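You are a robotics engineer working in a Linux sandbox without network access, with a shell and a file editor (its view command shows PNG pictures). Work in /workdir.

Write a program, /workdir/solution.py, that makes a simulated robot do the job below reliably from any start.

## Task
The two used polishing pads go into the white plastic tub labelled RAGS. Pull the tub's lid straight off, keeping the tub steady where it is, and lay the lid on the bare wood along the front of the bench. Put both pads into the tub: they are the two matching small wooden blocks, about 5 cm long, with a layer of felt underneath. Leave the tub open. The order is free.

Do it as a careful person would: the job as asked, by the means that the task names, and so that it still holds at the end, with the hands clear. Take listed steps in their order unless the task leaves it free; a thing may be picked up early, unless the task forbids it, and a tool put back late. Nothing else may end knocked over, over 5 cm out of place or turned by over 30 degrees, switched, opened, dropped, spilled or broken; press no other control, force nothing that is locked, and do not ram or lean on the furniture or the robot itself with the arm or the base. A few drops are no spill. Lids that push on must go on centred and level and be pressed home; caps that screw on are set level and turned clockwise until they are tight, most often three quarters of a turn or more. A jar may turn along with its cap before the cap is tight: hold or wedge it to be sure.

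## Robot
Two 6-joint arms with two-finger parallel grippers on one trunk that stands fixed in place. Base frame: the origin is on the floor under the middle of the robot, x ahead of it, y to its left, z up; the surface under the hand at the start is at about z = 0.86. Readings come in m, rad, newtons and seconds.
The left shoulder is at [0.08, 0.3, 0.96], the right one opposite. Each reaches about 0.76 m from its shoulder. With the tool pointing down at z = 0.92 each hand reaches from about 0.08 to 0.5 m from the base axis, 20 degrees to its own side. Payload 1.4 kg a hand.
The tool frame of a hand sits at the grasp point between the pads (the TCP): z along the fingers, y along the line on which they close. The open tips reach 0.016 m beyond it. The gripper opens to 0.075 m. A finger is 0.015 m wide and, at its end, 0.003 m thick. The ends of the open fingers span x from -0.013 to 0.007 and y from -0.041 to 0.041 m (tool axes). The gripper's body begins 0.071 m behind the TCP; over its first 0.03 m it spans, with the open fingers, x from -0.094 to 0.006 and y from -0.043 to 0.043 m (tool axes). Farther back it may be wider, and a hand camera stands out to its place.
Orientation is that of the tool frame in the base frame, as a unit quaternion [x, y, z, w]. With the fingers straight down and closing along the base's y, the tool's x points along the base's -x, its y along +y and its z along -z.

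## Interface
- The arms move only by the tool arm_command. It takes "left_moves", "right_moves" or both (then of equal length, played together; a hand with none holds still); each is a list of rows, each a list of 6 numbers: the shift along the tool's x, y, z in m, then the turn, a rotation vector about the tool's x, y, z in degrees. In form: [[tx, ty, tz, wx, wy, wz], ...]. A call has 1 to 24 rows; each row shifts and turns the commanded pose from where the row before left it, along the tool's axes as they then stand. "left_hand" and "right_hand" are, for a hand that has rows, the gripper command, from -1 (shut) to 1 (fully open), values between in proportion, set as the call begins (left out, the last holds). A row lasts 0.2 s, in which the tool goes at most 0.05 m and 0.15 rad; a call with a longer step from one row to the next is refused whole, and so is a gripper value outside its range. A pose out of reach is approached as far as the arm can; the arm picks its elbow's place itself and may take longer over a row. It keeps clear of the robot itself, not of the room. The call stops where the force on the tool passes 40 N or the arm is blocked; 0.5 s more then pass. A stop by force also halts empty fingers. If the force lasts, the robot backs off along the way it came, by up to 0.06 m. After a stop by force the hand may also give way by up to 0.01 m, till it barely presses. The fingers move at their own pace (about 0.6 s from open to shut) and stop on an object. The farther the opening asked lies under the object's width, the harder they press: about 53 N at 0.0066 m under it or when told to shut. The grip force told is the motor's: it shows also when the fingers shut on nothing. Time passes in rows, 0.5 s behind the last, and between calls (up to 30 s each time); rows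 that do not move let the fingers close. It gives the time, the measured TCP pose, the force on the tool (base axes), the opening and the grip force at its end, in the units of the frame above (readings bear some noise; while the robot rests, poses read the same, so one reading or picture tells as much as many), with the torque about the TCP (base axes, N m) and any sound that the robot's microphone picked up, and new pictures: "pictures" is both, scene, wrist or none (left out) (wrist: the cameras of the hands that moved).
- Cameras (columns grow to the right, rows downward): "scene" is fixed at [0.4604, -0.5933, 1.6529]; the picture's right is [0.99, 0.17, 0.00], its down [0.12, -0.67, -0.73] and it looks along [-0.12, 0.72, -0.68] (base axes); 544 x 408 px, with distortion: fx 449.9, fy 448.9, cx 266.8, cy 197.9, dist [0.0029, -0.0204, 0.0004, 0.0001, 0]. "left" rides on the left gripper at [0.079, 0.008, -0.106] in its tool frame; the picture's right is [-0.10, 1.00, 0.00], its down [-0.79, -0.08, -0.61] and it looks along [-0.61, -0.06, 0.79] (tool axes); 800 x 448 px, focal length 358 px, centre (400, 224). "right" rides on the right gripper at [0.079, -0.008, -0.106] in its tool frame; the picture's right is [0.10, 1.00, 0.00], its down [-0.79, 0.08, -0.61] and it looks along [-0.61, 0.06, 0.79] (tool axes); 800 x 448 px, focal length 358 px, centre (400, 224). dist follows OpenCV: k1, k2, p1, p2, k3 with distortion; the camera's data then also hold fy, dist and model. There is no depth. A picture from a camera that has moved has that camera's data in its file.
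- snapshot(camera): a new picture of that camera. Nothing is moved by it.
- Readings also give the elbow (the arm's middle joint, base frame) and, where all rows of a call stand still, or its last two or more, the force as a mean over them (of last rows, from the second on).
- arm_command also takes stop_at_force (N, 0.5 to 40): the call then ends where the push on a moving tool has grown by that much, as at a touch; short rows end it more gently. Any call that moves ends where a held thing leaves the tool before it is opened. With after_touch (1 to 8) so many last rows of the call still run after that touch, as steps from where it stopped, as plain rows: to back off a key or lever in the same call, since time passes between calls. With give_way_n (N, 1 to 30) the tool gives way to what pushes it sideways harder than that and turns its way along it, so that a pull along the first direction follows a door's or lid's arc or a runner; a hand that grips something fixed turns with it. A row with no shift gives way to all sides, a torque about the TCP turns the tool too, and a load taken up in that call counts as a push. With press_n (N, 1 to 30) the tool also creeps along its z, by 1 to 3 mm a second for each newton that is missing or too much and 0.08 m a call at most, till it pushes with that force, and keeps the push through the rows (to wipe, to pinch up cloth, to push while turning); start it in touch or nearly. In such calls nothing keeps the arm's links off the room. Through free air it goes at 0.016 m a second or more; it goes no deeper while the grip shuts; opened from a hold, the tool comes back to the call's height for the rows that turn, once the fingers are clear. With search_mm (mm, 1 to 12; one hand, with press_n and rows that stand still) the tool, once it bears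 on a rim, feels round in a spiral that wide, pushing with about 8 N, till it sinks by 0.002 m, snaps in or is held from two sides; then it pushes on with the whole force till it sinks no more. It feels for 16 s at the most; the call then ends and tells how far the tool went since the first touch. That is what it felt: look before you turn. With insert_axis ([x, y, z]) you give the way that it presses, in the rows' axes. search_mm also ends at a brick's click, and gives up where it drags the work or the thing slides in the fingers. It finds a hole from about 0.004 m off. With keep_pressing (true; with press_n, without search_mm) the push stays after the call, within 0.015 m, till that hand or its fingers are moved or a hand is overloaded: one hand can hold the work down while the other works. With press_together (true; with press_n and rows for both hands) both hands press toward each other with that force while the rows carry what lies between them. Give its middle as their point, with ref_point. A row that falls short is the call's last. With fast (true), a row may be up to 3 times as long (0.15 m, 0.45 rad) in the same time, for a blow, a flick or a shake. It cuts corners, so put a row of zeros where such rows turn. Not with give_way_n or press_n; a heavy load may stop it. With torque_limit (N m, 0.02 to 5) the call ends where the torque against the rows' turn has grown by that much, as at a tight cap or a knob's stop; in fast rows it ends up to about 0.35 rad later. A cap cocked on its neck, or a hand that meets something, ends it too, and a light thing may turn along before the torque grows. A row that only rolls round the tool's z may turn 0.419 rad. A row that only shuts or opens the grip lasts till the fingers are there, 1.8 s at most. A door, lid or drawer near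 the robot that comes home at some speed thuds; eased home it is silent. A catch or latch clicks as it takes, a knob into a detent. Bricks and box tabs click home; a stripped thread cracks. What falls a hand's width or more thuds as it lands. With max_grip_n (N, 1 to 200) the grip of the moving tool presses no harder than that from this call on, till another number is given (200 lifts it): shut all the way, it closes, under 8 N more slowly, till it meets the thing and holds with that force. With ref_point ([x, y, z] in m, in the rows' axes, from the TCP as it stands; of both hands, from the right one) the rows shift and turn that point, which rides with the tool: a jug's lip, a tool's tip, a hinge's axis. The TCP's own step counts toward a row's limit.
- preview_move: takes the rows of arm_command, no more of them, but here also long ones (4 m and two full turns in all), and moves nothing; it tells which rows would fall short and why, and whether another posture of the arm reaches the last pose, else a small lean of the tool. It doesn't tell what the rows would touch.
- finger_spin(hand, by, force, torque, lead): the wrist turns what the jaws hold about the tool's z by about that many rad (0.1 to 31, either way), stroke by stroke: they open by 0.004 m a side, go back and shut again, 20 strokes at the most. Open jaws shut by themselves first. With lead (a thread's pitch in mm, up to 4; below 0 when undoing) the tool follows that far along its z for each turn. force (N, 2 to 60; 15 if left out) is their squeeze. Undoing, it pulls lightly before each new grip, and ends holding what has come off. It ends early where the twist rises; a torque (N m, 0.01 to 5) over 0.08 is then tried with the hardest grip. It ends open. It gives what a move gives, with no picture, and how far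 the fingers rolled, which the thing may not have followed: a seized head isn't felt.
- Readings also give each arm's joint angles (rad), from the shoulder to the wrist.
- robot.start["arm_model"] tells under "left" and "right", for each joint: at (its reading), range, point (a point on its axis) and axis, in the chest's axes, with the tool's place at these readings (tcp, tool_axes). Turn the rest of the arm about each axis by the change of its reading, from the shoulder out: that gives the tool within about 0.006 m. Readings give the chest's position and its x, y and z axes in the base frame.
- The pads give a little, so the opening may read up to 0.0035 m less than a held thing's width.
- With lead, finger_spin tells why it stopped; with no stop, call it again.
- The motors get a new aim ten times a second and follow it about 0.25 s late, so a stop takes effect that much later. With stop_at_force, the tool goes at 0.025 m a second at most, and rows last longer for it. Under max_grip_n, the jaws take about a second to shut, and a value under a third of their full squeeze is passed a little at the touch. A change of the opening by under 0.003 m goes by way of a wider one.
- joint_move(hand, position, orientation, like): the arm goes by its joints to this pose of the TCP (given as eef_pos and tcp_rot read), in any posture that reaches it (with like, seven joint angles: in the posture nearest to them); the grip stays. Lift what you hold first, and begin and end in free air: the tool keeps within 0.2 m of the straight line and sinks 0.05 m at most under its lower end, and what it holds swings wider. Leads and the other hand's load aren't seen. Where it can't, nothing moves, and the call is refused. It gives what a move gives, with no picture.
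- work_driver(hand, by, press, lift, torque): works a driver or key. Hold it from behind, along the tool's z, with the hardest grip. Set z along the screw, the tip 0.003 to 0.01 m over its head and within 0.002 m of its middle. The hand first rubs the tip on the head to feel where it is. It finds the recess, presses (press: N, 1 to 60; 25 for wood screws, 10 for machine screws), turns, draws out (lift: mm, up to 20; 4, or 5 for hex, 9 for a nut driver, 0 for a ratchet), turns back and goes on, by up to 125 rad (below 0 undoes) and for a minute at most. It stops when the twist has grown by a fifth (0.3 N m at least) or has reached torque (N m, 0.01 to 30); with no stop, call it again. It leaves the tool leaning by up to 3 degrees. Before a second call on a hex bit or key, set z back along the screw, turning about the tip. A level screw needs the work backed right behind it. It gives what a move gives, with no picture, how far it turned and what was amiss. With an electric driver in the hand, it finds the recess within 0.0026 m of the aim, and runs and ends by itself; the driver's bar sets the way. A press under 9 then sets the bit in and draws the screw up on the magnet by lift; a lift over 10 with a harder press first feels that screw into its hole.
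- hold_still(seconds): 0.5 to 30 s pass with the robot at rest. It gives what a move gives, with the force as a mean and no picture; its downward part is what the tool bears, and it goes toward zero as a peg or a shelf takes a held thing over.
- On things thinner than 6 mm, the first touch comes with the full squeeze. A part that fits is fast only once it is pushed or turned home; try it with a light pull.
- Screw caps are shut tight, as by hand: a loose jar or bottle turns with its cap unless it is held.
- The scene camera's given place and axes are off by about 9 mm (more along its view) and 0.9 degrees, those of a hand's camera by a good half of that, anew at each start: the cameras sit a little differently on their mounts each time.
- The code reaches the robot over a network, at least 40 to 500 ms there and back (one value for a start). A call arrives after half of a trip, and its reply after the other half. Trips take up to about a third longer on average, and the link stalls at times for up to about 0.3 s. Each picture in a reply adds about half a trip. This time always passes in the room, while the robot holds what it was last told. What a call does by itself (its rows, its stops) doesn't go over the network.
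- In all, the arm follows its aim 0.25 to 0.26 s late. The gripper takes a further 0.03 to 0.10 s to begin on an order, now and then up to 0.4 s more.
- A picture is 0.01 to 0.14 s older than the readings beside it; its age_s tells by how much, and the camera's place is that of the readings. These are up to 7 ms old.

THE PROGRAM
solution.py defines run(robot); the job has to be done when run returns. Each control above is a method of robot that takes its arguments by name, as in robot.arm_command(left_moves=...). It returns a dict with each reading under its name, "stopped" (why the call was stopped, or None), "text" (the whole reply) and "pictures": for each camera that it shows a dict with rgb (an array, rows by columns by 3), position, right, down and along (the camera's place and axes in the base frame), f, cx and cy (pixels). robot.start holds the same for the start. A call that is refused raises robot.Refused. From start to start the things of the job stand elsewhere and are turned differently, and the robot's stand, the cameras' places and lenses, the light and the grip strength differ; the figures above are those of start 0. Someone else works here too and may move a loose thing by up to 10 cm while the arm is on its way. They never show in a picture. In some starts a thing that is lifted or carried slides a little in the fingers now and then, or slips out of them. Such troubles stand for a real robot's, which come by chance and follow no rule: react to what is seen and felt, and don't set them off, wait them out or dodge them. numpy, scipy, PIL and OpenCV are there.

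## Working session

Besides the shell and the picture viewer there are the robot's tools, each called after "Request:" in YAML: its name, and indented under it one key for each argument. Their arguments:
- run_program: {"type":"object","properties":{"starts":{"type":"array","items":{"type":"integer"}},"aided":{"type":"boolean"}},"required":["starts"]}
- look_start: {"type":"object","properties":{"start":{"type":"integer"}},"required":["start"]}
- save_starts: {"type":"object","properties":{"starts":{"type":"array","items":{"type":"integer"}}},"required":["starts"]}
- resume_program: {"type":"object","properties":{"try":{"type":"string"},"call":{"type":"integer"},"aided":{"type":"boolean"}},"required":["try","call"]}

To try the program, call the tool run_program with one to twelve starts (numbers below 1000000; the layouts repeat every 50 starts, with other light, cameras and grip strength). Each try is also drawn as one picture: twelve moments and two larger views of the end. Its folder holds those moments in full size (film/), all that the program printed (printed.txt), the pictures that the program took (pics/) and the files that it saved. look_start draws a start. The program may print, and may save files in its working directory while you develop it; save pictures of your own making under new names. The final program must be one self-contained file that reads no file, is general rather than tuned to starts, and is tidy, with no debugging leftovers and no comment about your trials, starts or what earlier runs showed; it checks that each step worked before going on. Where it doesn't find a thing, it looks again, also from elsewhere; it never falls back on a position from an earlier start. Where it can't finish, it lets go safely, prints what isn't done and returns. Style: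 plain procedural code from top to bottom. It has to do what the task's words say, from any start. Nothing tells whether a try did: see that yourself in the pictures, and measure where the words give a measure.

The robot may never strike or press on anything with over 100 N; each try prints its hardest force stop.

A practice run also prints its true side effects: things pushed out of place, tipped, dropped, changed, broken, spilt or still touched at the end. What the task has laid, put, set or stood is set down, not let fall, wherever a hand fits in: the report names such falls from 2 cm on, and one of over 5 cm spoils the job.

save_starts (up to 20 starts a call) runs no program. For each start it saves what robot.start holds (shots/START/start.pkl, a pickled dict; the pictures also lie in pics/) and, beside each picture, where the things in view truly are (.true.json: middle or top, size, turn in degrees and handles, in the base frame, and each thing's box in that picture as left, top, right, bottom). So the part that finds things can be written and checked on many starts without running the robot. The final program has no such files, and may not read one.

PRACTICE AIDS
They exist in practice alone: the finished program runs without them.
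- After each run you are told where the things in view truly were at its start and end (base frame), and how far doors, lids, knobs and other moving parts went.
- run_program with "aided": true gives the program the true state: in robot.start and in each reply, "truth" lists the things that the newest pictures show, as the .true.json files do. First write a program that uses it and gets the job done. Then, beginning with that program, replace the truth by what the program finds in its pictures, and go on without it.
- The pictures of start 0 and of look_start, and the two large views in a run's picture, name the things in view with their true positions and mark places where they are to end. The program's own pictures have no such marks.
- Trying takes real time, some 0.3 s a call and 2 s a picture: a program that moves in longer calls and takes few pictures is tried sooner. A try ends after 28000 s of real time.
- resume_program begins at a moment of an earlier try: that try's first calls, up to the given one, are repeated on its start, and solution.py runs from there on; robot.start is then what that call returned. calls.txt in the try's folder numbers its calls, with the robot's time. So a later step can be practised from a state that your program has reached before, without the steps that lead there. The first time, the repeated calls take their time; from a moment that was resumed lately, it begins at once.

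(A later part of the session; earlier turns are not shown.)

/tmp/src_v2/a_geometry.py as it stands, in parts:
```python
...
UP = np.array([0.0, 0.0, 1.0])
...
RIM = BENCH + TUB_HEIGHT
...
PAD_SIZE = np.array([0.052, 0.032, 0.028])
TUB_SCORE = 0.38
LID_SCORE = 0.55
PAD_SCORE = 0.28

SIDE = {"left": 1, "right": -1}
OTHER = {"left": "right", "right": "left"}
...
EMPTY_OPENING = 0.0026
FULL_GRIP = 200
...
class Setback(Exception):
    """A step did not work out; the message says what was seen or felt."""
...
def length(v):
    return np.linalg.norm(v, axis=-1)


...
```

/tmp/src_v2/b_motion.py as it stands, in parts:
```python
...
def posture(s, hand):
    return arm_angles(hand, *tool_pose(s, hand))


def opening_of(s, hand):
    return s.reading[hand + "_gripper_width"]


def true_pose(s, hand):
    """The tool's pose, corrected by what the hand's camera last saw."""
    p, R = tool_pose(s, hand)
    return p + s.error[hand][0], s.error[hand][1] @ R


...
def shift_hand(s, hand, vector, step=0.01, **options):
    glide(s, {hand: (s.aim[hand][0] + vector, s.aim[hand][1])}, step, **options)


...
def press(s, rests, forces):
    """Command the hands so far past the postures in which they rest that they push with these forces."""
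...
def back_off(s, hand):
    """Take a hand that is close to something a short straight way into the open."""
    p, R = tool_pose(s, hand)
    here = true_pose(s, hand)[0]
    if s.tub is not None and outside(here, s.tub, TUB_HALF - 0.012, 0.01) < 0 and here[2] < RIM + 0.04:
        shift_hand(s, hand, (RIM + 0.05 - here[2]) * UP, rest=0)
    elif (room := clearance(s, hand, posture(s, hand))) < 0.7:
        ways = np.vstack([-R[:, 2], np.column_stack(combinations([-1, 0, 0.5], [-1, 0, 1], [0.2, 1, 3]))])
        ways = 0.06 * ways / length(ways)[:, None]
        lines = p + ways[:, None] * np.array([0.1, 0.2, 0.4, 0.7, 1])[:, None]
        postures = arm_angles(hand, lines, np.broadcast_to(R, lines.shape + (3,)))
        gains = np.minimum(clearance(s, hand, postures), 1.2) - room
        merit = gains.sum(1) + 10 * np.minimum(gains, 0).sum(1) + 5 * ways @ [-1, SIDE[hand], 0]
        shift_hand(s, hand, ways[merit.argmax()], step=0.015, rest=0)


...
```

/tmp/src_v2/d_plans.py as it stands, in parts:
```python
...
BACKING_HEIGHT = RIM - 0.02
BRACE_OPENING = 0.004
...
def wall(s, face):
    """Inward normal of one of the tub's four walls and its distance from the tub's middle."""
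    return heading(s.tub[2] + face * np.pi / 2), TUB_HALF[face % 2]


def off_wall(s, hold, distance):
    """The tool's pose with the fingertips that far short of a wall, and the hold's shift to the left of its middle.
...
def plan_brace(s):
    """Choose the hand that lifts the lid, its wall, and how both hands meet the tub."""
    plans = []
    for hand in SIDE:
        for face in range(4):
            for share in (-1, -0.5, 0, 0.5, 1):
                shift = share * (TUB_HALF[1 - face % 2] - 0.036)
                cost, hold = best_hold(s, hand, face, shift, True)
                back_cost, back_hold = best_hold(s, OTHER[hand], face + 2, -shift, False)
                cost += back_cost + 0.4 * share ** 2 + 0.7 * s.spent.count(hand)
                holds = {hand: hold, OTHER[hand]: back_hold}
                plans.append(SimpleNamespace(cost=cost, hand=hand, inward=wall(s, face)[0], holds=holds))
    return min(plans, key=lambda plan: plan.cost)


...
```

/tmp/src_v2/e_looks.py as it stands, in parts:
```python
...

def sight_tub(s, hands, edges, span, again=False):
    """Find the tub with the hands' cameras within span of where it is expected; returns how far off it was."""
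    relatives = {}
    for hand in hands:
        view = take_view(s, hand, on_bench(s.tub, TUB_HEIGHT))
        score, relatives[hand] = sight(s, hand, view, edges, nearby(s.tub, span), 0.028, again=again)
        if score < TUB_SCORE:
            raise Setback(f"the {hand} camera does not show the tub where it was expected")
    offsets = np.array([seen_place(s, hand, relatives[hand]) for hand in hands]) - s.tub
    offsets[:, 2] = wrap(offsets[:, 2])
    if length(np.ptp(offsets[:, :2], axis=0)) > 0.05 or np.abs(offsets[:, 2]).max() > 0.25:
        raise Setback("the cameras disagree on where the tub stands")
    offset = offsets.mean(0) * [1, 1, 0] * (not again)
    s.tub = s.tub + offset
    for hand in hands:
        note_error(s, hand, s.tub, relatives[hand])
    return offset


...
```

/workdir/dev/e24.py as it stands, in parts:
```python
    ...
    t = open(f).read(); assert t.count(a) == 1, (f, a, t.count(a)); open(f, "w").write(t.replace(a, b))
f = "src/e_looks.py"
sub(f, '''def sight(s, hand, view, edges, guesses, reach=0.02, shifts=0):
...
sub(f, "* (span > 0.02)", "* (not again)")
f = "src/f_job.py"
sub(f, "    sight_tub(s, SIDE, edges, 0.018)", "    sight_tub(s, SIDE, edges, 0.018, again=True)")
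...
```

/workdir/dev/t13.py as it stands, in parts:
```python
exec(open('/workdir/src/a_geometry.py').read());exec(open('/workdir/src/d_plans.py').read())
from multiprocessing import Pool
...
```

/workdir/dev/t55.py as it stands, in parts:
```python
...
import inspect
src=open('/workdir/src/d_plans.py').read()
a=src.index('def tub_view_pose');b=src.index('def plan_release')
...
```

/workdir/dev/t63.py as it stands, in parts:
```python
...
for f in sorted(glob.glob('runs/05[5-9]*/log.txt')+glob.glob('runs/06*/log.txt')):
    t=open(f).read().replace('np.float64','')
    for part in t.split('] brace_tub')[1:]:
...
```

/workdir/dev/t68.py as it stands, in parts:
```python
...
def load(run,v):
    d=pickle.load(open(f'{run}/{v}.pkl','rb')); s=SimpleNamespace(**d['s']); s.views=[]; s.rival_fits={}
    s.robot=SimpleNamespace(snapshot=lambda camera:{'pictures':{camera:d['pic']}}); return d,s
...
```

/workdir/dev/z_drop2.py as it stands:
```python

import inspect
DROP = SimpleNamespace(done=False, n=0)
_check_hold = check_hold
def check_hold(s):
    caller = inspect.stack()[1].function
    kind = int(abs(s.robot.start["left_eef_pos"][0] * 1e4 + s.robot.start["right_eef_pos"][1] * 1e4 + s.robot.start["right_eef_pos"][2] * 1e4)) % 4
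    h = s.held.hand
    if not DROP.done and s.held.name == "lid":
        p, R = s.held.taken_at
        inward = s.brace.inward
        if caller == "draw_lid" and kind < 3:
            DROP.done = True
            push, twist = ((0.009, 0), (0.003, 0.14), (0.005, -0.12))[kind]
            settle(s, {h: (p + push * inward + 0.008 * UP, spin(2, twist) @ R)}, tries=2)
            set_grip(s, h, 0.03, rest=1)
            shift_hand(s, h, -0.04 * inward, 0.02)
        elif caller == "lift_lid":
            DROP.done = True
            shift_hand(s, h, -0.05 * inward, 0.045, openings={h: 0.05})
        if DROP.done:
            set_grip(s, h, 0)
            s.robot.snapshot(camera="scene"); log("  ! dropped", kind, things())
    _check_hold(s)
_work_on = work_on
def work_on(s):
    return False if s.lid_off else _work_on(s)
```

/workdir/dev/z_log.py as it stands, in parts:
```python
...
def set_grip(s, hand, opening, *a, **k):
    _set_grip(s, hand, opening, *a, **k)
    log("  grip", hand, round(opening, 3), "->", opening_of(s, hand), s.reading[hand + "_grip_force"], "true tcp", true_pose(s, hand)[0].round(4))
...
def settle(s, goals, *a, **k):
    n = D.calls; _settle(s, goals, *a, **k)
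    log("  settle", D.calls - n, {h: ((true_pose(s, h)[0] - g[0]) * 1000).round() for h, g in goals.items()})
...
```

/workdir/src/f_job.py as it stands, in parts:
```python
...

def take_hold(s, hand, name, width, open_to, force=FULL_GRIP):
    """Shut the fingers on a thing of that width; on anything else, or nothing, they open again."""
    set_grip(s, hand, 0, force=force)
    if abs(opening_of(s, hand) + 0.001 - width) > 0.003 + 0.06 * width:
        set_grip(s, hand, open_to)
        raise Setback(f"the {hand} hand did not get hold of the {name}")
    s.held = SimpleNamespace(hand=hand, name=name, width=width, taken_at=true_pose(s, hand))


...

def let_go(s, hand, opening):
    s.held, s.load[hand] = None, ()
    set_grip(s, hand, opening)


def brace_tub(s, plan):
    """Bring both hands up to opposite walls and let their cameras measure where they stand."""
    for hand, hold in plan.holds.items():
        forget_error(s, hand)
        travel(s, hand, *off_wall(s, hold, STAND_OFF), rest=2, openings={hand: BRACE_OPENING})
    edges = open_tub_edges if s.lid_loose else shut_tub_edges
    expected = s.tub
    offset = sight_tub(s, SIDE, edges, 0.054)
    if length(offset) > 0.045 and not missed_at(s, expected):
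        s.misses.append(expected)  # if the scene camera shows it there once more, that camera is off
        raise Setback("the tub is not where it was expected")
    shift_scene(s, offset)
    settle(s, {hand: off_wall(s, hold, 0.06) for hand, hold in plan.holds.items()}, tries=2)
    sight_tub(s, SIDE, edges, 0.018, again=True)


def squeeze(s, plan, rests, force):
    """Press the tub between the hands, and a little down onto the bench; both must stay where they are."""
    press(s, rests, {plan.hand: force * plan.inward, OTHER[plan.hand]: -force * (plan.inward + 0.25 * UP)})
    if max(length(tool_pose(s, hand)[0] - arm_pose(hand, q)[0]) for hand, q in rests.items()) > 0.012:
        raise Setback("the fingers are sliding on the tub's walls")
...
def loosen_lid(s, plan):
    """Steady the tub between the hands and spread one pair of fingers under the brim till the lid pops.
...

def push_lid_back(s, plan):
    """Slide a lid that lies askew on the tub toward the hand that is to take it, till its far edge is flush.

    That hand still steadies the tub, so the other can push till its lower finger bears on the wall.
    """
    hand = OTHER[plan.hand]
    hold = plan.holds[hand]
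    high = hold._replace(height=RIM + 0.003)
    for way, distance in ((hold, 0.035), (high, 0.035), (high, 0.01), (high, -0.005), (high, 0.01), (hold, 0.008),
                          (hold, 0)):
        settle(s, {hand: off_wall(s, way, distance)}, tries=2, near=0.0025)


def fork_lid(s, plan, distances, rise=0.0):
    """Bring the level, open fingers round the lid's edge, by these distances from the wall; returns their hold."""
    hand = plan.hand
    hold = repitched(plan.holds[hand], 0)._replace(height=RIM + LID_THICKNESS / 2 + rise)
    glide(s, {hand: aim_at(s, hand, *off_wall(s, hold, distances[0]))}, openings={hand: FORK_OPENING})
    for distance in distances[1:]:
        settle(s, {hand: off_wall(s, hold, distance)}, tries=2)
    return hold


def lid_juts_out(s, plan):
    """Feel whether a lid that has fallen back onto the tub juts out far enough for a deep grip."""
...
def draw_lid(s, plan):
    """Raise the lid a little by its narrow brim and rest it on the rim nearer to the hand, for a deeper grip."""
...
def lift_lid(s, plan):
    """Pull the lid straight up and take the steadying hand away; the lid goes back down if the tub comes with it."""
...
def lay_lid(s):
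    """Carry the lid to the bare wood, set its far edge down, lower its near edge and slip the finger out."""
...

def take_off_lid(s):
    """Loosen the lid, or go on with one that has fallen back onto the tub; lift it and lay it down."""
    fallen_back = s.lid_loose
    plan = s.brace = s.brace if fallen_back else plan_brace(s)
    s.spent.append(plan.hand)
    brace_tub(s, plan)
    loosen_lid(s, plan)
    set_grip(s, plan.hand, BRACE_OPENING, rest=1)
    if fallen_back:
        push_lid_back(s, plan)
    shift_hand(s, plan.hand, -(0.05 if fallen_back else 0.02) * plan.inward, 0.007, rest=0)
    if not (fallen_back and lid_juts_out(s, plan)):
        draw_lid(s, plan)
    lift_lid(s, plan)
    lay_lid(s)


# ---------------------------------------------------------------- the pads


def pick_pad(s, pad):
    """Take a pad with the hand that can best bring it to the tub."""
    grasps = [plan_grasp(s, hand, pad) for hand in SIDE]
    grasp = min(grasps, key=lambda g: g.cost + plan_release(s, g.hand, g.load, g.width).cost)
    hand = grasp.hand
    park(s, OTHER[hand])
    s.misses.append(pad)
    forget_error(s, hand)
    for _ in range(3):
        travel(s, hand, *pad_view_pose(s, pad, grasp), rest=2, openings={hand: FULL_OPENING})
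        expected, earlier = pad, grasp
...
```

View /tmp/m.png

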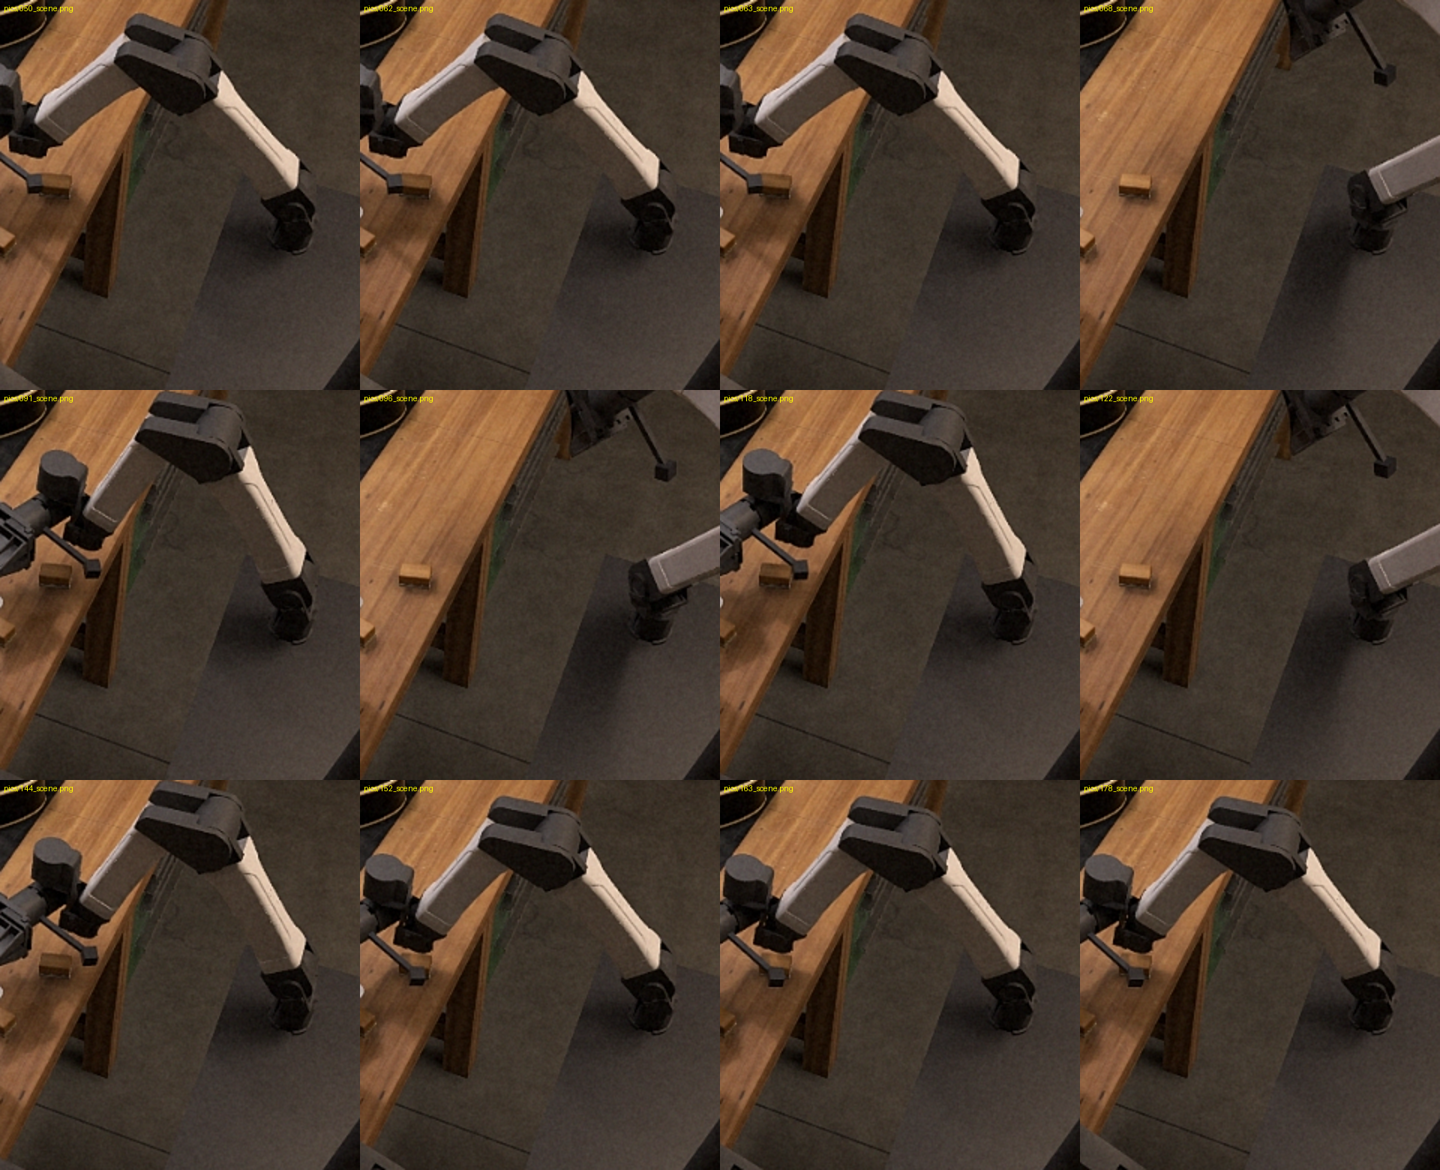

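```bash
cd /workdir/runs/073_start89; python3 - <<'EOF'
from PIL import Image, ImageDraw
fs=['pics/%03d_scene.png'%i for i in (62,144,152,163,178,183)]
ims=[Image.open(f).crop((0,60,300,408)).resize((480,557)) for f in fs]
W=Image.new('RGB',(480*3,557*2))
for i,im in enumerate(ims):
    ImageDraw.Draw(im).text((5,5),fs[i],fill=(255,255,0)); W.paste(im,(i%3*480,i//3*557))
W.save('/tmp/m.png')
EOF
```

```text
(no output)
```

View /tmp/m.png

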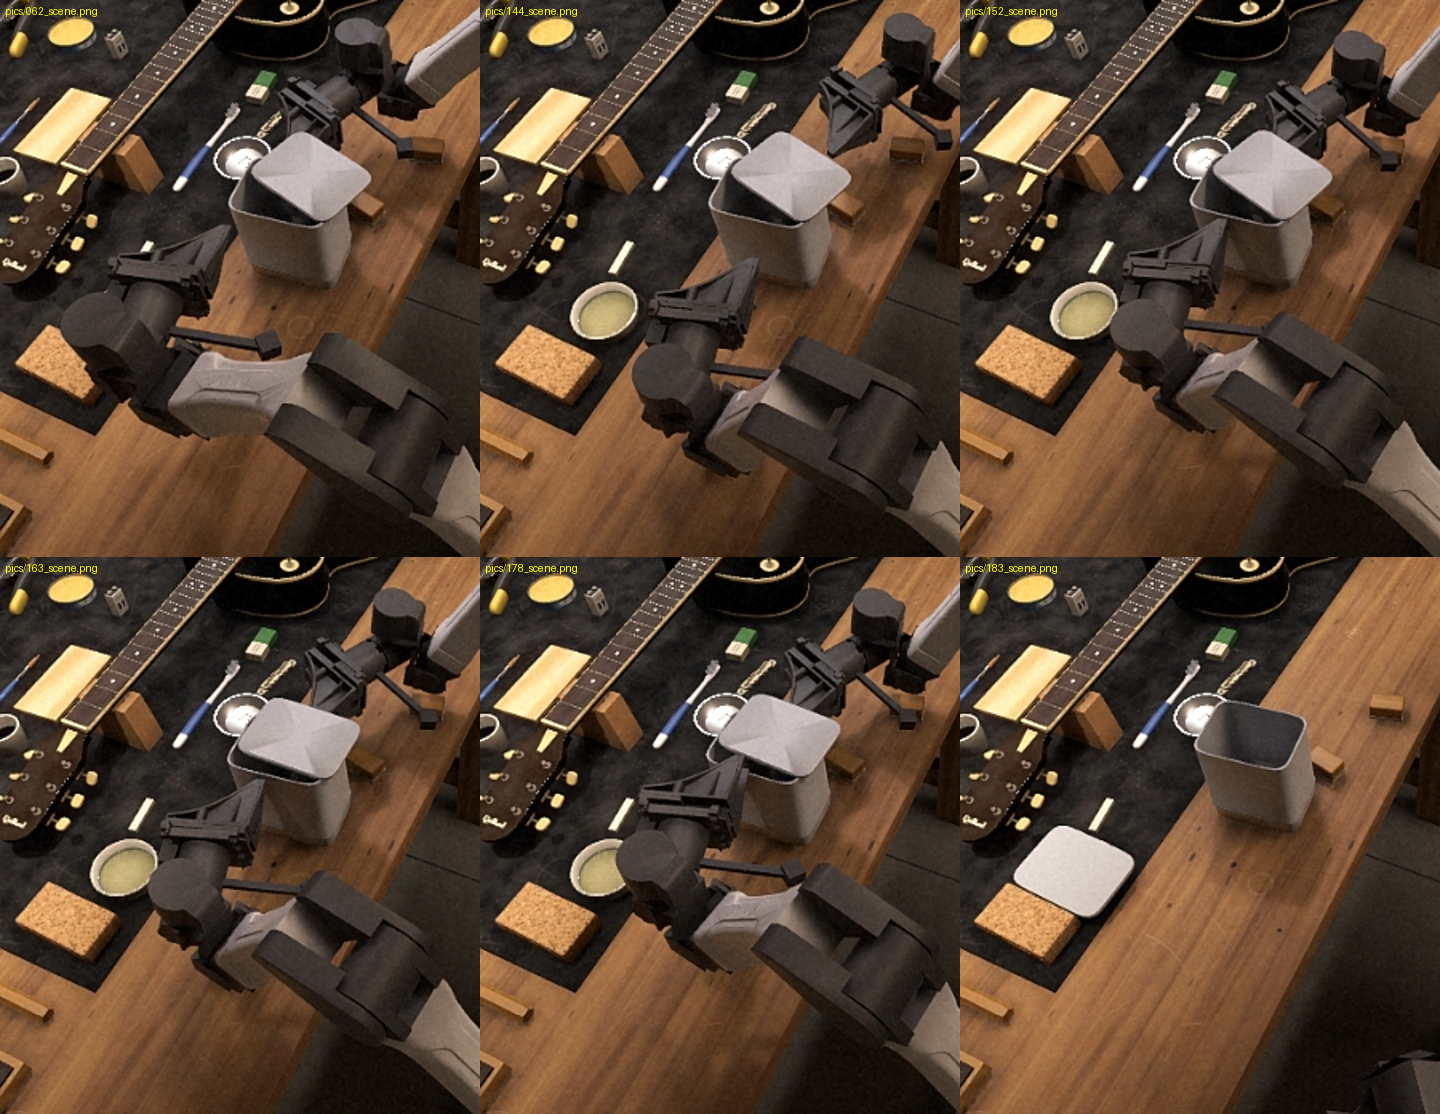

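```bash
cd /workdir/runs; ls | wc -l; for d in 0[3-7]*; do if grep -q "left the tool\|slipped" $d/printed.txt 2>/dev/null; then echo "== $d $(grep -c dropped $d/log.txt 2>/dev/null)"; grep -h "left the tool\|slipped" $d/printed.txt | cut -c1-90; grep -h -A2 "SETBACK in.*\(left the tool\|slipped\)" $d/log.txt 2>/dev/null| grep "after" | cut -c1-190; fi; done; ls -d 0[4-7]* | wc -l
```

```text
159
== 038_start14 0
stopped in row 11 (right hand): the held thing left the tool; the commanded pose is now th
the lid has slipped out of the right hand
[52 t=84]   after lay_lid ite tub:[0.66, 0.088, 0.908]y14t89 tub lid:[0.642, 0.165, 0.91]y14t89 oil pad:[0.688, -0.067, 0.874]y-160t0 wax pad:[0.549, -0.109, 0.874]y-127t0 w [0.0036, 0.0]
== 043_start14 0
Setback: the lid has slipped out of the right hand.
Setback: stopped in row 1 (right hand): the held thing left the tool; the commanded pose i
[39 t=60]   after lift_lid ite tub:[0.612, 0.065, 0.935]y-11t0 tub lid:[0.612, 0.071, 1.014]y-10t0 oil pad:[0.685, -0.065, 0.874]y-164t0 wax pad:[0.549, -0.109, 0.874]y-127t0 w [0.0036, 0.0]
== 049_start13 0
Setback: stopped in row 4 (left hand): the held thing left the tool; the commanded pose is
Setback: the lid has slipped out of the left hand.
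[45 t=78]   after draw_lid ite tub:[0.541, 0.069, 0.935]y-162t0 tub lid:[0.542, 0.076, 1.014]y-164t0 oil pad:[0.586, -0.053, 0.874]y-115t0 wax pad:[0.45, -0.045, 0.874]y23t0 w [0.0, 0.0042]
== 050_start24 0
Setback: stopped in row 7 (right hand): the held thing left the tool; the commanded pose i
Setback: the lid has slipped out of the right hand.
[55 t=89]   after draw_lid ite tub:[0.526, 0.172, 0.935]y-138t0 tub lid:[0.529, 0.18, 1.014]y-137t0 oil pad:[0.58, -0.203, 0.874]y86t0 wax pad:[0.469, -0.132, 0.874]y104t0 w [0.0042, 0.0]
== 052_start29 0
Setback: the lid has slipped out of the right hand.
Setback: stopped in row 1 (right hand): the held thing left the tool; the commanded pose i
[38 t=68]   after lift_lid ite tub:[0.517, 0.148, 0.935]y92t0 tub lid:[0.515, 0.184, 1.014]y93t0 oil pad:[0.406, -0.235, 0.874]y159t0 wax pad:[0.443, -0.111, 0.874]y-76t0 w [0.004, 0.0]
== 058_start57 3
Setback: the lid has slipped out of the right hand.
Setback: the pad has slipped out of the left hand.
Setback: stopped in row 1 (left hand): the held thing left the tool; the commanded pose is
Setback: the pad has slipped out of the left hand.
Setback: stopped in row 1 (left hand): the held thing left the tool; the commanded pose is
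Setback: the pad has slipped out of the right hand.
Setback: the pad has slipped out of the right hand.
[59 t=114]   after lay_lid ite tub:[0.546, 0.117, 0.935]y-89t0 tub lid:[0.574, -0.081, 0.863]y86t0 oil pad:[0.556, -0.212, 0.874]y-128t0 wax pad:[0.402, -0.102, 0.874]y-49t0 w [0.0042, 0.0]
[75 t=152]   after pick_pad ite tub:[0.546, 0.117, 0.935]y-89t0 tub lid:[0.574, -0.081, 0.863]y86t0 oil pad:[0.556, -0.212, 0.874]y-128t0 wax pad:[0.391, -0.095, 0.874]y-45t0 w [0.0, 0.004]
[91 t=187]   after pick_pad ite tub:[0.546, 0.117, 0.935]y-89t0 tub lid:[0.574, -0.081, 0.863]y86t0 oil pad:[0.556, -0.212, 0.874]y-128t0 wax pad:[0.321, -0.436, 0.105]y-4t37 w [0.0, 0.004]
[120 t=246]   after stow_pad ite tub:[0.546, 0.117, 0.935]y-89t0 tub lid:[0.574, -0.081, 0.863]y86t0 oil pad:[0.579, -0.123, 0.883]y-71t90 wax pad:[0.305, -0.59, 0.014]y157t0 w [0.004, 0.0]
[146 t=301]   after stow_pad ite tub:[0.546, 0.117, 0.935]y-89t0 tub lid:[0.578, -0.081, 0.863]y87t0 oil pad:[0.048, -0.201, 0.06]y-70t0 wax pad:[0.305, -0.59, 0.014]y157t0 w [0.004, 0.0]
== 060_start107 3
Setback: the pad has slipped out of the right hand.
[112 t=224]   after pick_pad ite tub:[0.548, 0.118, 0.935]y-89t0 tub lid:[0.545, -0.358, 0.863]y175t0 oil pad:[0.556, -0.212, 0.874]y-129t0 wax pad:[0.547, 0.077, 0.89]y101t90 w [0.0442, 0.0
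== 061_start52 2
Setback: the lid has slipped out of the right hand.
Setback: the pad has slipped out of the right hand.
[52 t=86]   after lift_lid ite tub:[0.57, 0.069, 0.935]y92t0 tub lid:[0.566, 0.03, 1.014]y98t0 oil pad:[0.597, -0.25, 0.874]y-179t0 wax pad:[0.414, -0.122, 0.874]y-165t0 w [0.0032, 0.0]
[131 t=242]   after pick_pad ite tub:[0.571, 0.066, 0.935]y91t0 tub lid:[0.48, 0.265, 0.863]y42t0 oil pad:[0.587, -0.245, 0.874]y174t0 wax pad:[0.414, -0.122, 0.874]y-165t0 w [0.0032, 0.0]
== 061_start53 2
Setback: the pad has slipped out of the right hand.
[80 t=153]   after pick_pad ite tub:[0.551, 0.025, 0.935]y-73t0 tub lid:[0.523, 0.221, 0.863]y-71t0 oil pad:[0.605, -0.257, 0.874]y-95t0 wax pad:[0.521, -0.281, 0.874]y28t0 w [0.0257, 0.0]
== 067_start39 
Setback: stopped in row 3 (left hand): the held thing left the tool; the commanded pose is
== 073_start89 1
Setback: the lid has slipped out of the left hand.
[51 t=86]   after lift_lid ite tub:[0.531, 0.001, 0.935]y7t0 tub lid:[0.512, -0.032, 1.014]y-16t0 oil pad:[0.482, -0.105, 0.874]y-14t0 wax pad:[0.442, -0.244, 0.874]y15t0 w [0.0, 0.0033]
92
```

```bash
cd /workdir; python3 - <<'EOF'
p='src/f_job.py'
t=open(p).read()
old=t[t.index("def push_lid_back"):t.index("def fork_lid")]
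new='''def push_lid_back(s, plan):
    """Slide a lid that lies askew on the tub toward the hand that is to take it, till its far edge is flush.

    That hand still steadies the tub. The other comes out from under the lid and pushes till it bears on the wall.
    """
    hand = OTHER[plan.hand]
    p, R = off_wall(s, plan.holds[hand], 0)
    rise = RIM + 0.003 - BACKING_HEIGHT
    for out, up in ((0.06, 0), (0.06, rise), (0.01, rise), (-0.005, rise), (0.008, rise), (0.008, 0), (0, 0)):
        settle(s, {hand: (p + out * plan.inward + up * UP, R)}, tries=2, near=0.0025)


'''
t=t.replace(old,new)
old=t[t.index("def take_hold"):t.index("def brace_tub")]
new='''def let_go(s, hand, opening):
    """Open the fingers; if they are empty they stay shut, so as not to catch on anything."""
    s.held, s.load[hand] = None, ()
    if opening_of(s, hand) > EMPTY_OPENING:
        set_grip(s, hand, opening)


def take_hold(s, hand, name, width, open_to, force=FULL_GRIP):
    """Shut the fingers on a thing of that width; anything else is let go again."""
    set_grip(s, hand, 0, force=force)
    if abs(opening_of(s, hand) + 0.001 - width) > 0.003 + 0.06 * width:
        let_go(s, hand, open_to)
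        raise Setback(f"the {hand} hand did not get hold of the {name}")
    s.held = SimpleNamespace(hand=hand, name=name, width=width, taken_at=true_pose(s, hand))


def check_hold(s):
    """Make sure that the held thing is still between the fingers."""
    held = s.held
    if opening_of(s, held.hand) < EMPTY_OPENING:
        let_go(s, held.hand, 0)
        raise Setback(f"the {held.name} has slipped out of the {held.hand} hand")


'''
t=t.replace(old,new)
t=t.replace('''    edges = open_tub_edges if s.lid_loose else shut_tub_edges
    expected = s.tub
    offset = sight_tub(s, SIDE, edges, 0.054)
''','''    edges, least = (open_tub_edges, ASKEW_SCORE) if s.lid_loose else (shut_tub_edges, TUB_SCORE)
    expected = s.tub
    offset = sight_tub(s, SIDE, edges, 0.054, least)
''')
t=t.replace("sight_tub(s, SIDE, edges, 0.018, again=True)","sight_tub(s, SIDE, edges, 0.018, least, again=True)")
open(p,'w').write(t)
p='src/e_looks.py'
t=open(p).read()
t=t.replace("def sight_tub(s, hands, edges, span, again=False):","def sight_tub(s, hands, edges, span, least=TUB_SCORE, again=False):")
t=t.replace('''        if score < TUB_SCORE:
            raise Setback(f"the {hand} camera does not show the tub''','''        if score < least:
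            raise Setback(f"the {hand} camera does not show the tub''')
open(p,'w').write(t)
p='src/a_geometry.py'
t=open(p).read()
t=t.replace("TUB_SCORE = 0.38\n","TUB_SCORE = 0.38\nASKEW_SCORE = 0.32\n")
open(p,'w').write(t)
EOF
dev/build.sh dev/z_log.py dev/z_drop2.py
```

```text
1713 solution.py
```

Request:
run_program:
  starts: [89]
  aided: true

```text
start 89: the program ran to its end; ended at 429 s after 175 calls; force stops 0; side effects: rag tub tipped; rag tub was pushed out of place; picture: runs/074_start89/film.png
truly, at the start (base frame, m): white tub middle [0.53, 0.003, 0.935], turned 5.0 degrees; bench front strip top [0.505, -0.65, 0.86], turned -90.0 degrees; felt oil pad middle [0.482, -0.105, 0.874], turned -14.0 degrees; felt wax pad middle [0.442, -0.244, 0.874], turned 15.0 degrees; first new fret middle [0.667, 0.465, 0.894], slid to 0.0 (shut 0.0, open 0.002); sanding block middle [0.715, 0.27, 0.878], turned -2.0 degrees; oil dish middle [0.695, 0.18, 0.874], turned -90.0 degrees; white tub lid middle [0.53, 0.003, 1.014], turned 5.0 degrees; practice fingerboard middle [0.745, 0.465, 0.875], turned -90.0 degrees; bone nut blank middle [0.735, 0.095, 0.866], turned -82.0 degrees; guitar bridge middle [0.695, -0.215, 0.869], turned -10.0 degrees; fret hammer middle [0.775, 0.375, 0.87], turned 0.0 degrees; D tuning key middle [0.799, 0.165, 0.905], turned to -0.0 degrees (shut 0.0, open 360.0); steel screw dish middle [0.695, -0.115, 0.872], turned -90.0 degrees; A tuning key middle [0.799, 0.13, 0.914], turned to -0.0 degrees (shut 0.0, open 360.0); green buffing compound bar middle [0.753, -0.268, 0.871], turned -84.0 degrees
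truly, at the end (base frame, m): white tub middle [0.547, -0.008, 0.908], turned 24.0 degrees; bench front strip top [0.505, -0.65, 0.86], turned -90.0 degrees; felt oil pad middle [0.478, -0.107, 0.874], turned -15.0 degrees; felt wax pad middle [0.442, -0.244, 0.874], turned 15.0 degrees
truly, parts that move: first new fret slides from 0 (shut) to 2 (open) mm: 0 at the start, 0 to 0 on the way, 0 at the end; D tuning key turns from 0 (shut) to 360 (open) degrees: -0 at the start, -0 to -0 on the way, -0 at the end; A tuning key turns from 0 (shut) to 360 (open) degrees: -0 at the start, -0 to -0 on the way, -0 at the end; low E tuning key turns from 0 (shut) to 360 (open) degrees: -0 at the start, -0 to -0 on the way, -0 at the end; second new fret slides from 0 (shut) to 2 (open) mm: 0 at the start, 0 to 0 on the way, 0 at the end; pickup selector switch turns from -22 (shut) to 22 (open) degrees: -0 at the start, -0 to -0 on the way, -0 at the end
Setback: stopped in row 3 (left hand): the held thing left the tool; the commanded pose is now the measured one.
Setback: the left hand did not get hold of the lid.
Setback: the right camera does not show the tub where it was expected.
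Setback: the right camera does not show the tub where it was expected.
Setback: the right camera does not show the tub where it was expected.
Setback: the right camera does not show the tub where it was expected.
Not done: the lid has not been taken off and laid down.
Not done: only 0 of the two pads are known to be in the tub.
```

```bash
cd /workdir/runs/074_start89; grep -v "search\|pads \|look_" log.txt | sed 's/oil pad.*t0 w/w/; s/np.float64//g' | cut -c1-200 | sed -n 10,85p
```

```text
[16 t=35] loosen_lid
[19 t=43]   settle 3 {'left': array([ 0., -1.,  1.]), 'right': array([ 0.,  0., -1.])}
[21 t=45]   settle 2 {'left': array([-1.,  2., -1.]), 'right': array([ 1., -2.,  2.])}
[22 t=47]   press {'left': array([-0.4, -1. ,  0.3]), 'right': array([-0.4,  0.7,  0.3])} {'left': array([-1.,  4.,  0.]), 'right': array([ 3., -3.,  1.])}
[23 t=49]   press {'left': array([-0.7, -1.6,  0.6]), 'right': array([-1.1,  1.4,  0.1])} {'left': array([ 3.,  6., -1.]), 'right': array([ 2., -6.,  2.])}
[24 t=50]   grip left 0.011 -> 0.0112 0.1 true tcp [0.549 0.068 1.   ]
[25 t=51]    ! None pop
[25 t=51]   grip left 0.015 -> 0.0152 0.0 true tcp [0.549 0.067 1.   ]
[26 t=52]   grip left 0.022 -> 0.0221 0.0 true tcp [0.549 0.067 1.   ]
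[27 t=54]   press {'left': array([-0.4, -0.4,  2.8]), 'right': array([ 0.3, -0.3, -0.3])} {'left': array([ 2.,  2., -0.]), 'right': array([-1., -2.,  0.])}
[28 t=56]   press {'left': array([-0.3,  0.7,  1.1]), 'right': array([ 1.1, -1. , -0.1])} {'left': array([0., 0., 0.]), 'right': array([ 0., -1.,  0.])}
[29 t=56]   after loosen_lid ite tub:[0.532, 0.002, 0.935]y6t0 tub lid:[0.531, 0.002, 1.016]y6t2 w [0.0221, 0.0033]
[30 t=58]   grip left 0.004 -> 0.0043 0.0 true tcp [0.55  0.069 0.999]
[31 t=59] draw_lid
[34 t=63]   settle 2 {'left': array([-0.,  0.,  3.])}
[36 t=66]   settle 2 {'left': array([ 2.,  1., -2.])}
[37 t=69]   grip left 0 -> 0.0063 13.3 true tcp [0.553 0.066 1.018]
[38 t=70]   settle 1 {'left': array([ 0., -1., -2.])}
[39 t=71]    ! stopped in row 3 (left hand): the held thing left the tool; the commanded pose is now the measured one None
[39 t=71]   SETBACK in draw_lid stopped in row 3 (left hand): the held thing left the tool; the commanded pose is now the measured one
[40 t=71]   after draw_lid ite tub:[0.531, 0.004, 0.935]y8t0 tub lid:[0.533, -0.017, 1.014]y-2t0 w [0.0, 0.0033]
[44 t=80]   rebase left None
[48 t=90]   v09 sight right shut_tub_edges score 0.42 h 0.222 at [0.538 0.003 0.111] vs truth [ 7. -1.] -2deg dz 2.4 tilt 1.0 (2.2s)
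[50 t=96]   v10 sight right shut_tub_edges score 0.40 h 0.238 at [0.545 0.007 0.117] vs truth [14.  3.] -1deg dz 19.1 tilt 2.5 (1.9s)
[53 t=104]   v11 sight left shut_tub_edges score 0.39 h 0.216 at [0.51  0.006 0.055] vs truth [-21.   2.] -5deg dz -0.7 tilt 1.9 (1.7s)
[55 t=110]   v12 sight left shut_tub_edges score 0.54 h 0.219 at [ 0.518 -0.005  0.092] vs truth [-13.  -9.] -3deg dz -3.3 tilt 2.1 (1.7s)
[56 t=114] brace_tub
[59 t=124]   v13 sight left open_tub_edges score 0.54 h 0.145 at [ 0.531 -0.001  0.057] vs truth [-0. -5.] -5deg dz 0.1 tilt 3.3 (2.7s)
[60 t=124]   v14 sight right open_tub_edges score 0.53 h 0.121 at [0.533 0.004 0.071] vs truth [ 2. -0.] -4deg dz 0.4 tilt 2.0 (2.9s)
[62 t=134]   settle 2 {'left': array([1., 0., 1.]), 'right': array([ 2., -1.,  2.])}
[63 t=134]   v15 sight left open_tub_edges score 0.43 h 0.141 at [0.535 0.003 0.097] vs truth [ 4. -1.] -2deg dz 1.8 tilt 1.7 (0.6s)
[64 t=134]   v16 sight right open_tub_edges score 0.44 h 0.125 at [0.539 0.007 0.065] vs truth [8. 3.] -4deg dz -7.2 tilt 3.1 (0.7s)
[65 t=134]   after brace_tub ite tub:[0.531, 0.004, 0.935]y8t0 tub lid:[0.533, -0.017, 1.014]y-2t0 w [0.004, 0.0033]
[65 t=134] loosen_lid
[68 t=142]   settle 3 {'left': array([ 0., -0., -1.]), 'right': array([0., 0., 2.])}
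[69 t=143]   settle 1 {'left': array([ 0.,  1., -2.]), 'right': array([-1.,  1.,  2.])}
[70 t=145]   press {'left': array([-0.3, -1.8,  0.6]), 'right': array([-1.2,  1.6,  0.2])} {'left': array([1., 3., 0.]), 'right': array([ 1., -3., -0.])}
[71 t=146]   grip left 0.011 -> 0.0109 0.0 true tcp [0.545 0.066 0.998]
[72 t=148]   press {'left': array([-0.3, -1.1,  0.9]), 'right': array([-0.6,  1. ,  0.2])} {'left': array([-1.,  1.,  0.]), 'right': array([ 1., -2.,  2.])}
[73 t=150]   press {'left': array([0.5, 1. , 0.8]), 'right': array([ 1.7, -1.2,  0.4])} {'left': array([-2.,  0.,  0.]), 'right': array([ 2., -0., -1.])}
[74 t=150]   after loosen_lid ite tub:[0.531, 0.003, 0.935]y7t0 tub lid:[0.533, -0.014, 1.014]y-1t0 w [0.0109, 0.0033]
[75 t=152]   grip left 0.004 -> 0.004 0.1 true tcp [0.546 0.069 0.998]
[75 t=152] push_lid_back
[76 t=154]   settle 1 {'right': array([ 1., -0., -0.])}
[77 t=156]   settle 1 {'right': array([ 0., -1., -1.])}
[79 t=160]   settle 2 {'right': array([ 0., -0.,  2.])}
[80 t=161]   settle 1 {'right': array([-0., -0.,  2.])}
[81 t=163]   settle 1 {'right': array([1., 1., 1.])}
[83 t=166]   settle 2 {'right': array([ 1.,  0., 21.])}
[85 t=168]   settle 2 {'right': array([-1.,  0., 21.])}
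[86 t=168]   after push_lid_back ite tub:[0.531, 0.001, 0.936]y8t2 tub lid:[0.532, -0.001, 1.016]y1t4 w [0.004, 0.0023]
[87 t=171] lid_juts_out
[90 t=175]   settle 2 {'left': array([ 1.,  1., -0.])}
[91 t=177]   settle 1 {'left': array([-0., -1.,  1.])}
[92 t=180]   grip left 0 -> 0.0 0.0 true tcp [0.543 0.08  1.013]
[93 t=182]   grip left 0.026 -> 0.0261 0.1 true tcp [0.543 0.08  1.013]
[93 t=182] draw_lid
[96 t=186]   settle 2 {'left': array([-0., -1.,  1.])}
[97 t=187]   settle 1 {'left': array([-0.,  0., -1.])}
[98 t=190]   grip left 0 -> 0.0 12.2 true tcp [0.546 0.065 1.013]
[98 t=190]   SETBACK in draw_lid the left hand did not get hold of the lid
[99 t=190]   after draw_lid ite tub:[0.531, 0.001, 0.936]y8t1 tub lid:[0.532, 0.0, 1.016]y0t3 w [0.0, 0.0023]
[106 t=207]   v18 sight right shut_tub_edges score 0.25 h 0.223 at [0.525 0.003 0.069] vs truth [-22.  11.] -20deg dz -6.0 tilt 3.1 (1.9s)
[108 t=213]   v19 sight right shut_tub_edges score 0.28 h 0.223 at [ 0.53  -0.037  0.056] vs truth [-17. -29.] -21deg dz -6.8 tilt 2.1 (1.8s)
[111 t=221]   v20 sight left shut_tub_edges score 0.23 h 0.218 at [ 0.515 -0.028  0.024] vs truth [-32. -20.] -23deg dz 1.8 tilt 3.7 (1.9s)
[113 t=227]   v21 sight left shut_tub_edges score 0.27 h 0.233 at [0.556 0.011 0.148] vs truth [ 9. 19.] -16deg dz 15.1 tilt 2.2 (1.8s)
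[114 t=232] brace_tub
[117 t=242]   v22 sight left open_tub_edges score 0.40 h 0.167 at [0.528 0.049 0.102] vs truth [-19.  57.] -18deg dz 26.6 tilt 5.0 (2.9s)
[118 t=242]   v23 sight right open_tub_edges score 0.14 h 0.145 at [ 0.556 -0.021  0.041] vs truth [  9. -13.] -22deg dz 2.0 tilt 4.5 (2.9s)
[118 t=242]   SETBACK in brace_tub the right camera does not show the tub where it was expected
[119 t=242]   after brace_tub ite tub:[0.547, -0.008, 0.908]y24t90 tub lid:[0.553, -0.11, 0.908]y20t70 w [0.004, 0.0033]
[124 t=264]   v25 sight right shut_tub_edges score 0.32 h 0.225 at [ 0.53  -0.039  0.035] vs truth [-17. -31.] -22deg dz -4.4 tilt 0.5 (1.9s)
[126 t=270]   v26 sight right shut_tub_edges score 0.30 h 0.223 at [ 0.528 -0.038  0.023] vs truth [-19. -30.] -23deg dz -6.0 tilt 1.3 (1.8s)
[129 t=278]   v27 sight left shut_tub_edges score 0.23 h 0.222 at [ 0.518 -0.033 -0.025] vs truth [-29. -25.] -25deg dz 3.0 tilt 2.4 (1.9s)
[131 t=284]   v28 sight left shut_tub_edges score 0.28 h 0.214 at [0.535 0.026 0.165] vs truth [-12.  34.] -15deg dz -5.0 tilt 3.1 (1.8s)
[132 t=289] brace_tub
```

```bash
cd /workdir; python3 - <<'EOF'
p='src/f_job.py'
t=open(p).read()
t=t.replace('''    rise = RIM + 0.003 - BACKING_HEIGHT
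    for out, up in ((0.06, 0), (0.06, rise), (0.01, rise), (-0.005, rise), (0.008, rise), (0.008, 0), (0, 0)):
        settle(s, {hand: (p + out * plan.inward + up * UP, R)}, tries=2, near=0.0025)
''','''    rise = RIM + 0.002 - BACKING_HEIGHT
    for out, up in ((0.06, 0), (0.06, rise), (0.01, rise), (-0.005, rise), (0.06, rise), (0.06, 0), (0.008, 0), (0, 0)):
        settle(s, {hand: (p + out * plan.inward + up * UP, R)}, tries=2, near=0.0025)
''')
old=t[t.index("def take_off_lid"):t.index("# ---------------------------------------------------------------- the pads")]
new='''def take_off_lid(s):
    """Loosen the lid, lift it and lay it down; one that falls back onto the tub is pushed straight and taken again."""
    askew = s.lid_loose
    plan = s.brace = s.brace if askew else plan_brace(s)
    hand = plan.hand
    s.spent.append(hand)
    brace_tub(s, plan)
    for last_try in (False, True):
        loosen_lid(s, plan)
        set_grip(s, hand, BRACE_OPENING, rest=1)
        if askew:
            push_lid_back(s, plan)
        shift_hand(s, hand, -(0.05 if askew else 0.02) * plan.inward, 0.007, rest=0)
        try:
            if not (askew and lid_juts_out(s, plan)):
                draw_lid(s, plan)
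            lift_lid(s, plan)
            break
        except Setback as trouble:
            if last_try or opening_of(s, hand) > EMPTY_OPENING:
                raise
            print(f"Setback: {trouble}.")
        askew = True
        let_go(s, hand, 0)
        shift_hand(s, hand, -0.05 * plan.inward, rest=0, openings={hand: BRACE_OPENING})
        settle(s, {hand: off_wall(s, plan.holds[hand], 0.06)}, tries=2)
    lay_lid(s)


'''
t=t.replace(old,new)
t=t.replace('''    sight_tub(s, SIDE, edges, 0.018, least, again=True)
''','''    sight_tub(s, SIDE, edges, 0.018, least, again=True)
    for hand, (shift, _) in s.error.items():  # a lid that lies askew is mistaken for the rim, so the first heights hold
        shift[2] = plan.height_errors.setdefault(hand, shift[2])
''')
open(p,'w').write(t)
p='src/d_plans.py'
t=open(p).read()
t=t.replace('''                plans.append(SimpleNamespace(cost=cost, hand=hand, inward=wall(s, face)[0], holds=holds))
''','''                plans.append(SimpleNamespace(cost=cost, hand=hand, inward=wall(s, face)[0], holds=holds,
                                             height_errors={}))
''')
open(p,'w').write(t)
p='src/b_motion.py'
t=open(p).read()
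t=t.replace('''    here = true_pose(s, hand)[0]
    if s.tub is not None and outside''','''    here = true_pose(s, hand)[0]
    if length(s.aim[hand][0] - p) > 0.018:  # it bears on something, which it would drag along
        press(s, {hand: posture(s, hand)}, {hand: np.zeros(3)})
    if s.tub is not None and outside''')
open(p,'w').write(t)
EOF
dev/build.sh dev/z_log.py dev/z_drop2.py; awk 'length>120' src/*.py
```

```text
1730 solution.py
```

Request:
run_program:
  starts: [89]
  aided: true

```text
start 89: the program ran to its end; ended at 205 s after 115 calls; force stops 0; side effects: none; picture: runs/075_start89/film.png
truly, at the start (base frame, m): white tub middle [0.53, 0.003, 0.935], turned 5.0 degrees; bench front strip top [0.505, -0.65, 0.86], turned -90.0 degrees; felt oil pad middle [0.482, -0.105, 0.874], turned -14.0 degrees; felt wax pad middle [0.442, -0.244, 0.874], turned 15.0 degrees; first new fret middle [0.667, 0.465, 0.894], slid to 0.0 (shut 0.0, open 0.002); sanding block middle [0.715, 0.27, 0.878], turned -2.0 degrees; oil dish middle [0.695, 0.18, 0.874], turned -90.0 degrees; white tub lid middle [0.53, 0.003, 1.014], turned 5.0 degrees; practice fingerboard middle [0.745, 0.465, 0.875], turned -90.0 degrees; bone nut blank middle [0.735, 0.095, 0.866], turned -82.0 degrees; guitar bridge middle [0.695, -0.215, 0.869], turned -10.0 degrees; fret hammer middle [0.775, 0.375, 0.87], turned 0.0 degrees; D tuning key middle [0.799, 0.165, 0.905], turned to -0.0 degrees (shut 0.0, open 360.0); steel screw dish middle [0.695, -0.115, 0.872], turned -90.0 degrees; A tuning key middle [0.799, 0.13, 0.914], turned to -0.0 degrees (shut 0.0, open 360.0); green buffing compound bar middle [0.753, -0.268, 0.871], turned -84.0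 degrees
truly, at the end (base frame, m): white tub middle [0.534, 0.006, 0.935], turned 4.0 degrees; bench front strip top [0.505, -0.65, 0.86], turned -90.0 degrees; felt oil pad middle [0.482, -0.105, 0.874], turned -14.0 degrees; white tub lid middle [0.507, 0.237, 0.863], turned -42.0 degrees; first new fret middle [0.667, 0.465, 0.894], slid to 0.0 (shut 0.0, open 0.002)
truly, parts that move: first new fret slides from 0 (shut) to 2 (open) mm: 0 at the start, 0 to 0 on the way, 0 at the end; D tuning key turns from 0 (shut) to 360 (open) degrees: -0 at the start, -0 to -0 on the way, -0 at the end; A tuning key turns from 0 (shut) to 360 (open) degrees: -0 at the start, -0 to -0 on the way, -0 at the end; low E tuning key turns from 0 (shut) to 360 (open) degrees: -0 at the start, -0 to -0 on the way, -0 at the end; second new fret slides from 0 (shut) to 2 (open) mm: 0 at the start, 0 to 0 on the way, 0 at the end; pickup selector switch turns from -22 (shut) to 22 (open) degrees: -0 at the start, -0 to -0 on the way, -0 at the end; high E tuning key turns from 0 (shut) to 360 (open) degrees: 0 at the start, 0 to 0 on the way, 0 at the end
Setback: the lid has slipped out of the left hand.
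Setback: the left hand did not get hold of the lid.
Not done: only 1 of the two pads are known to be in the tub.
```

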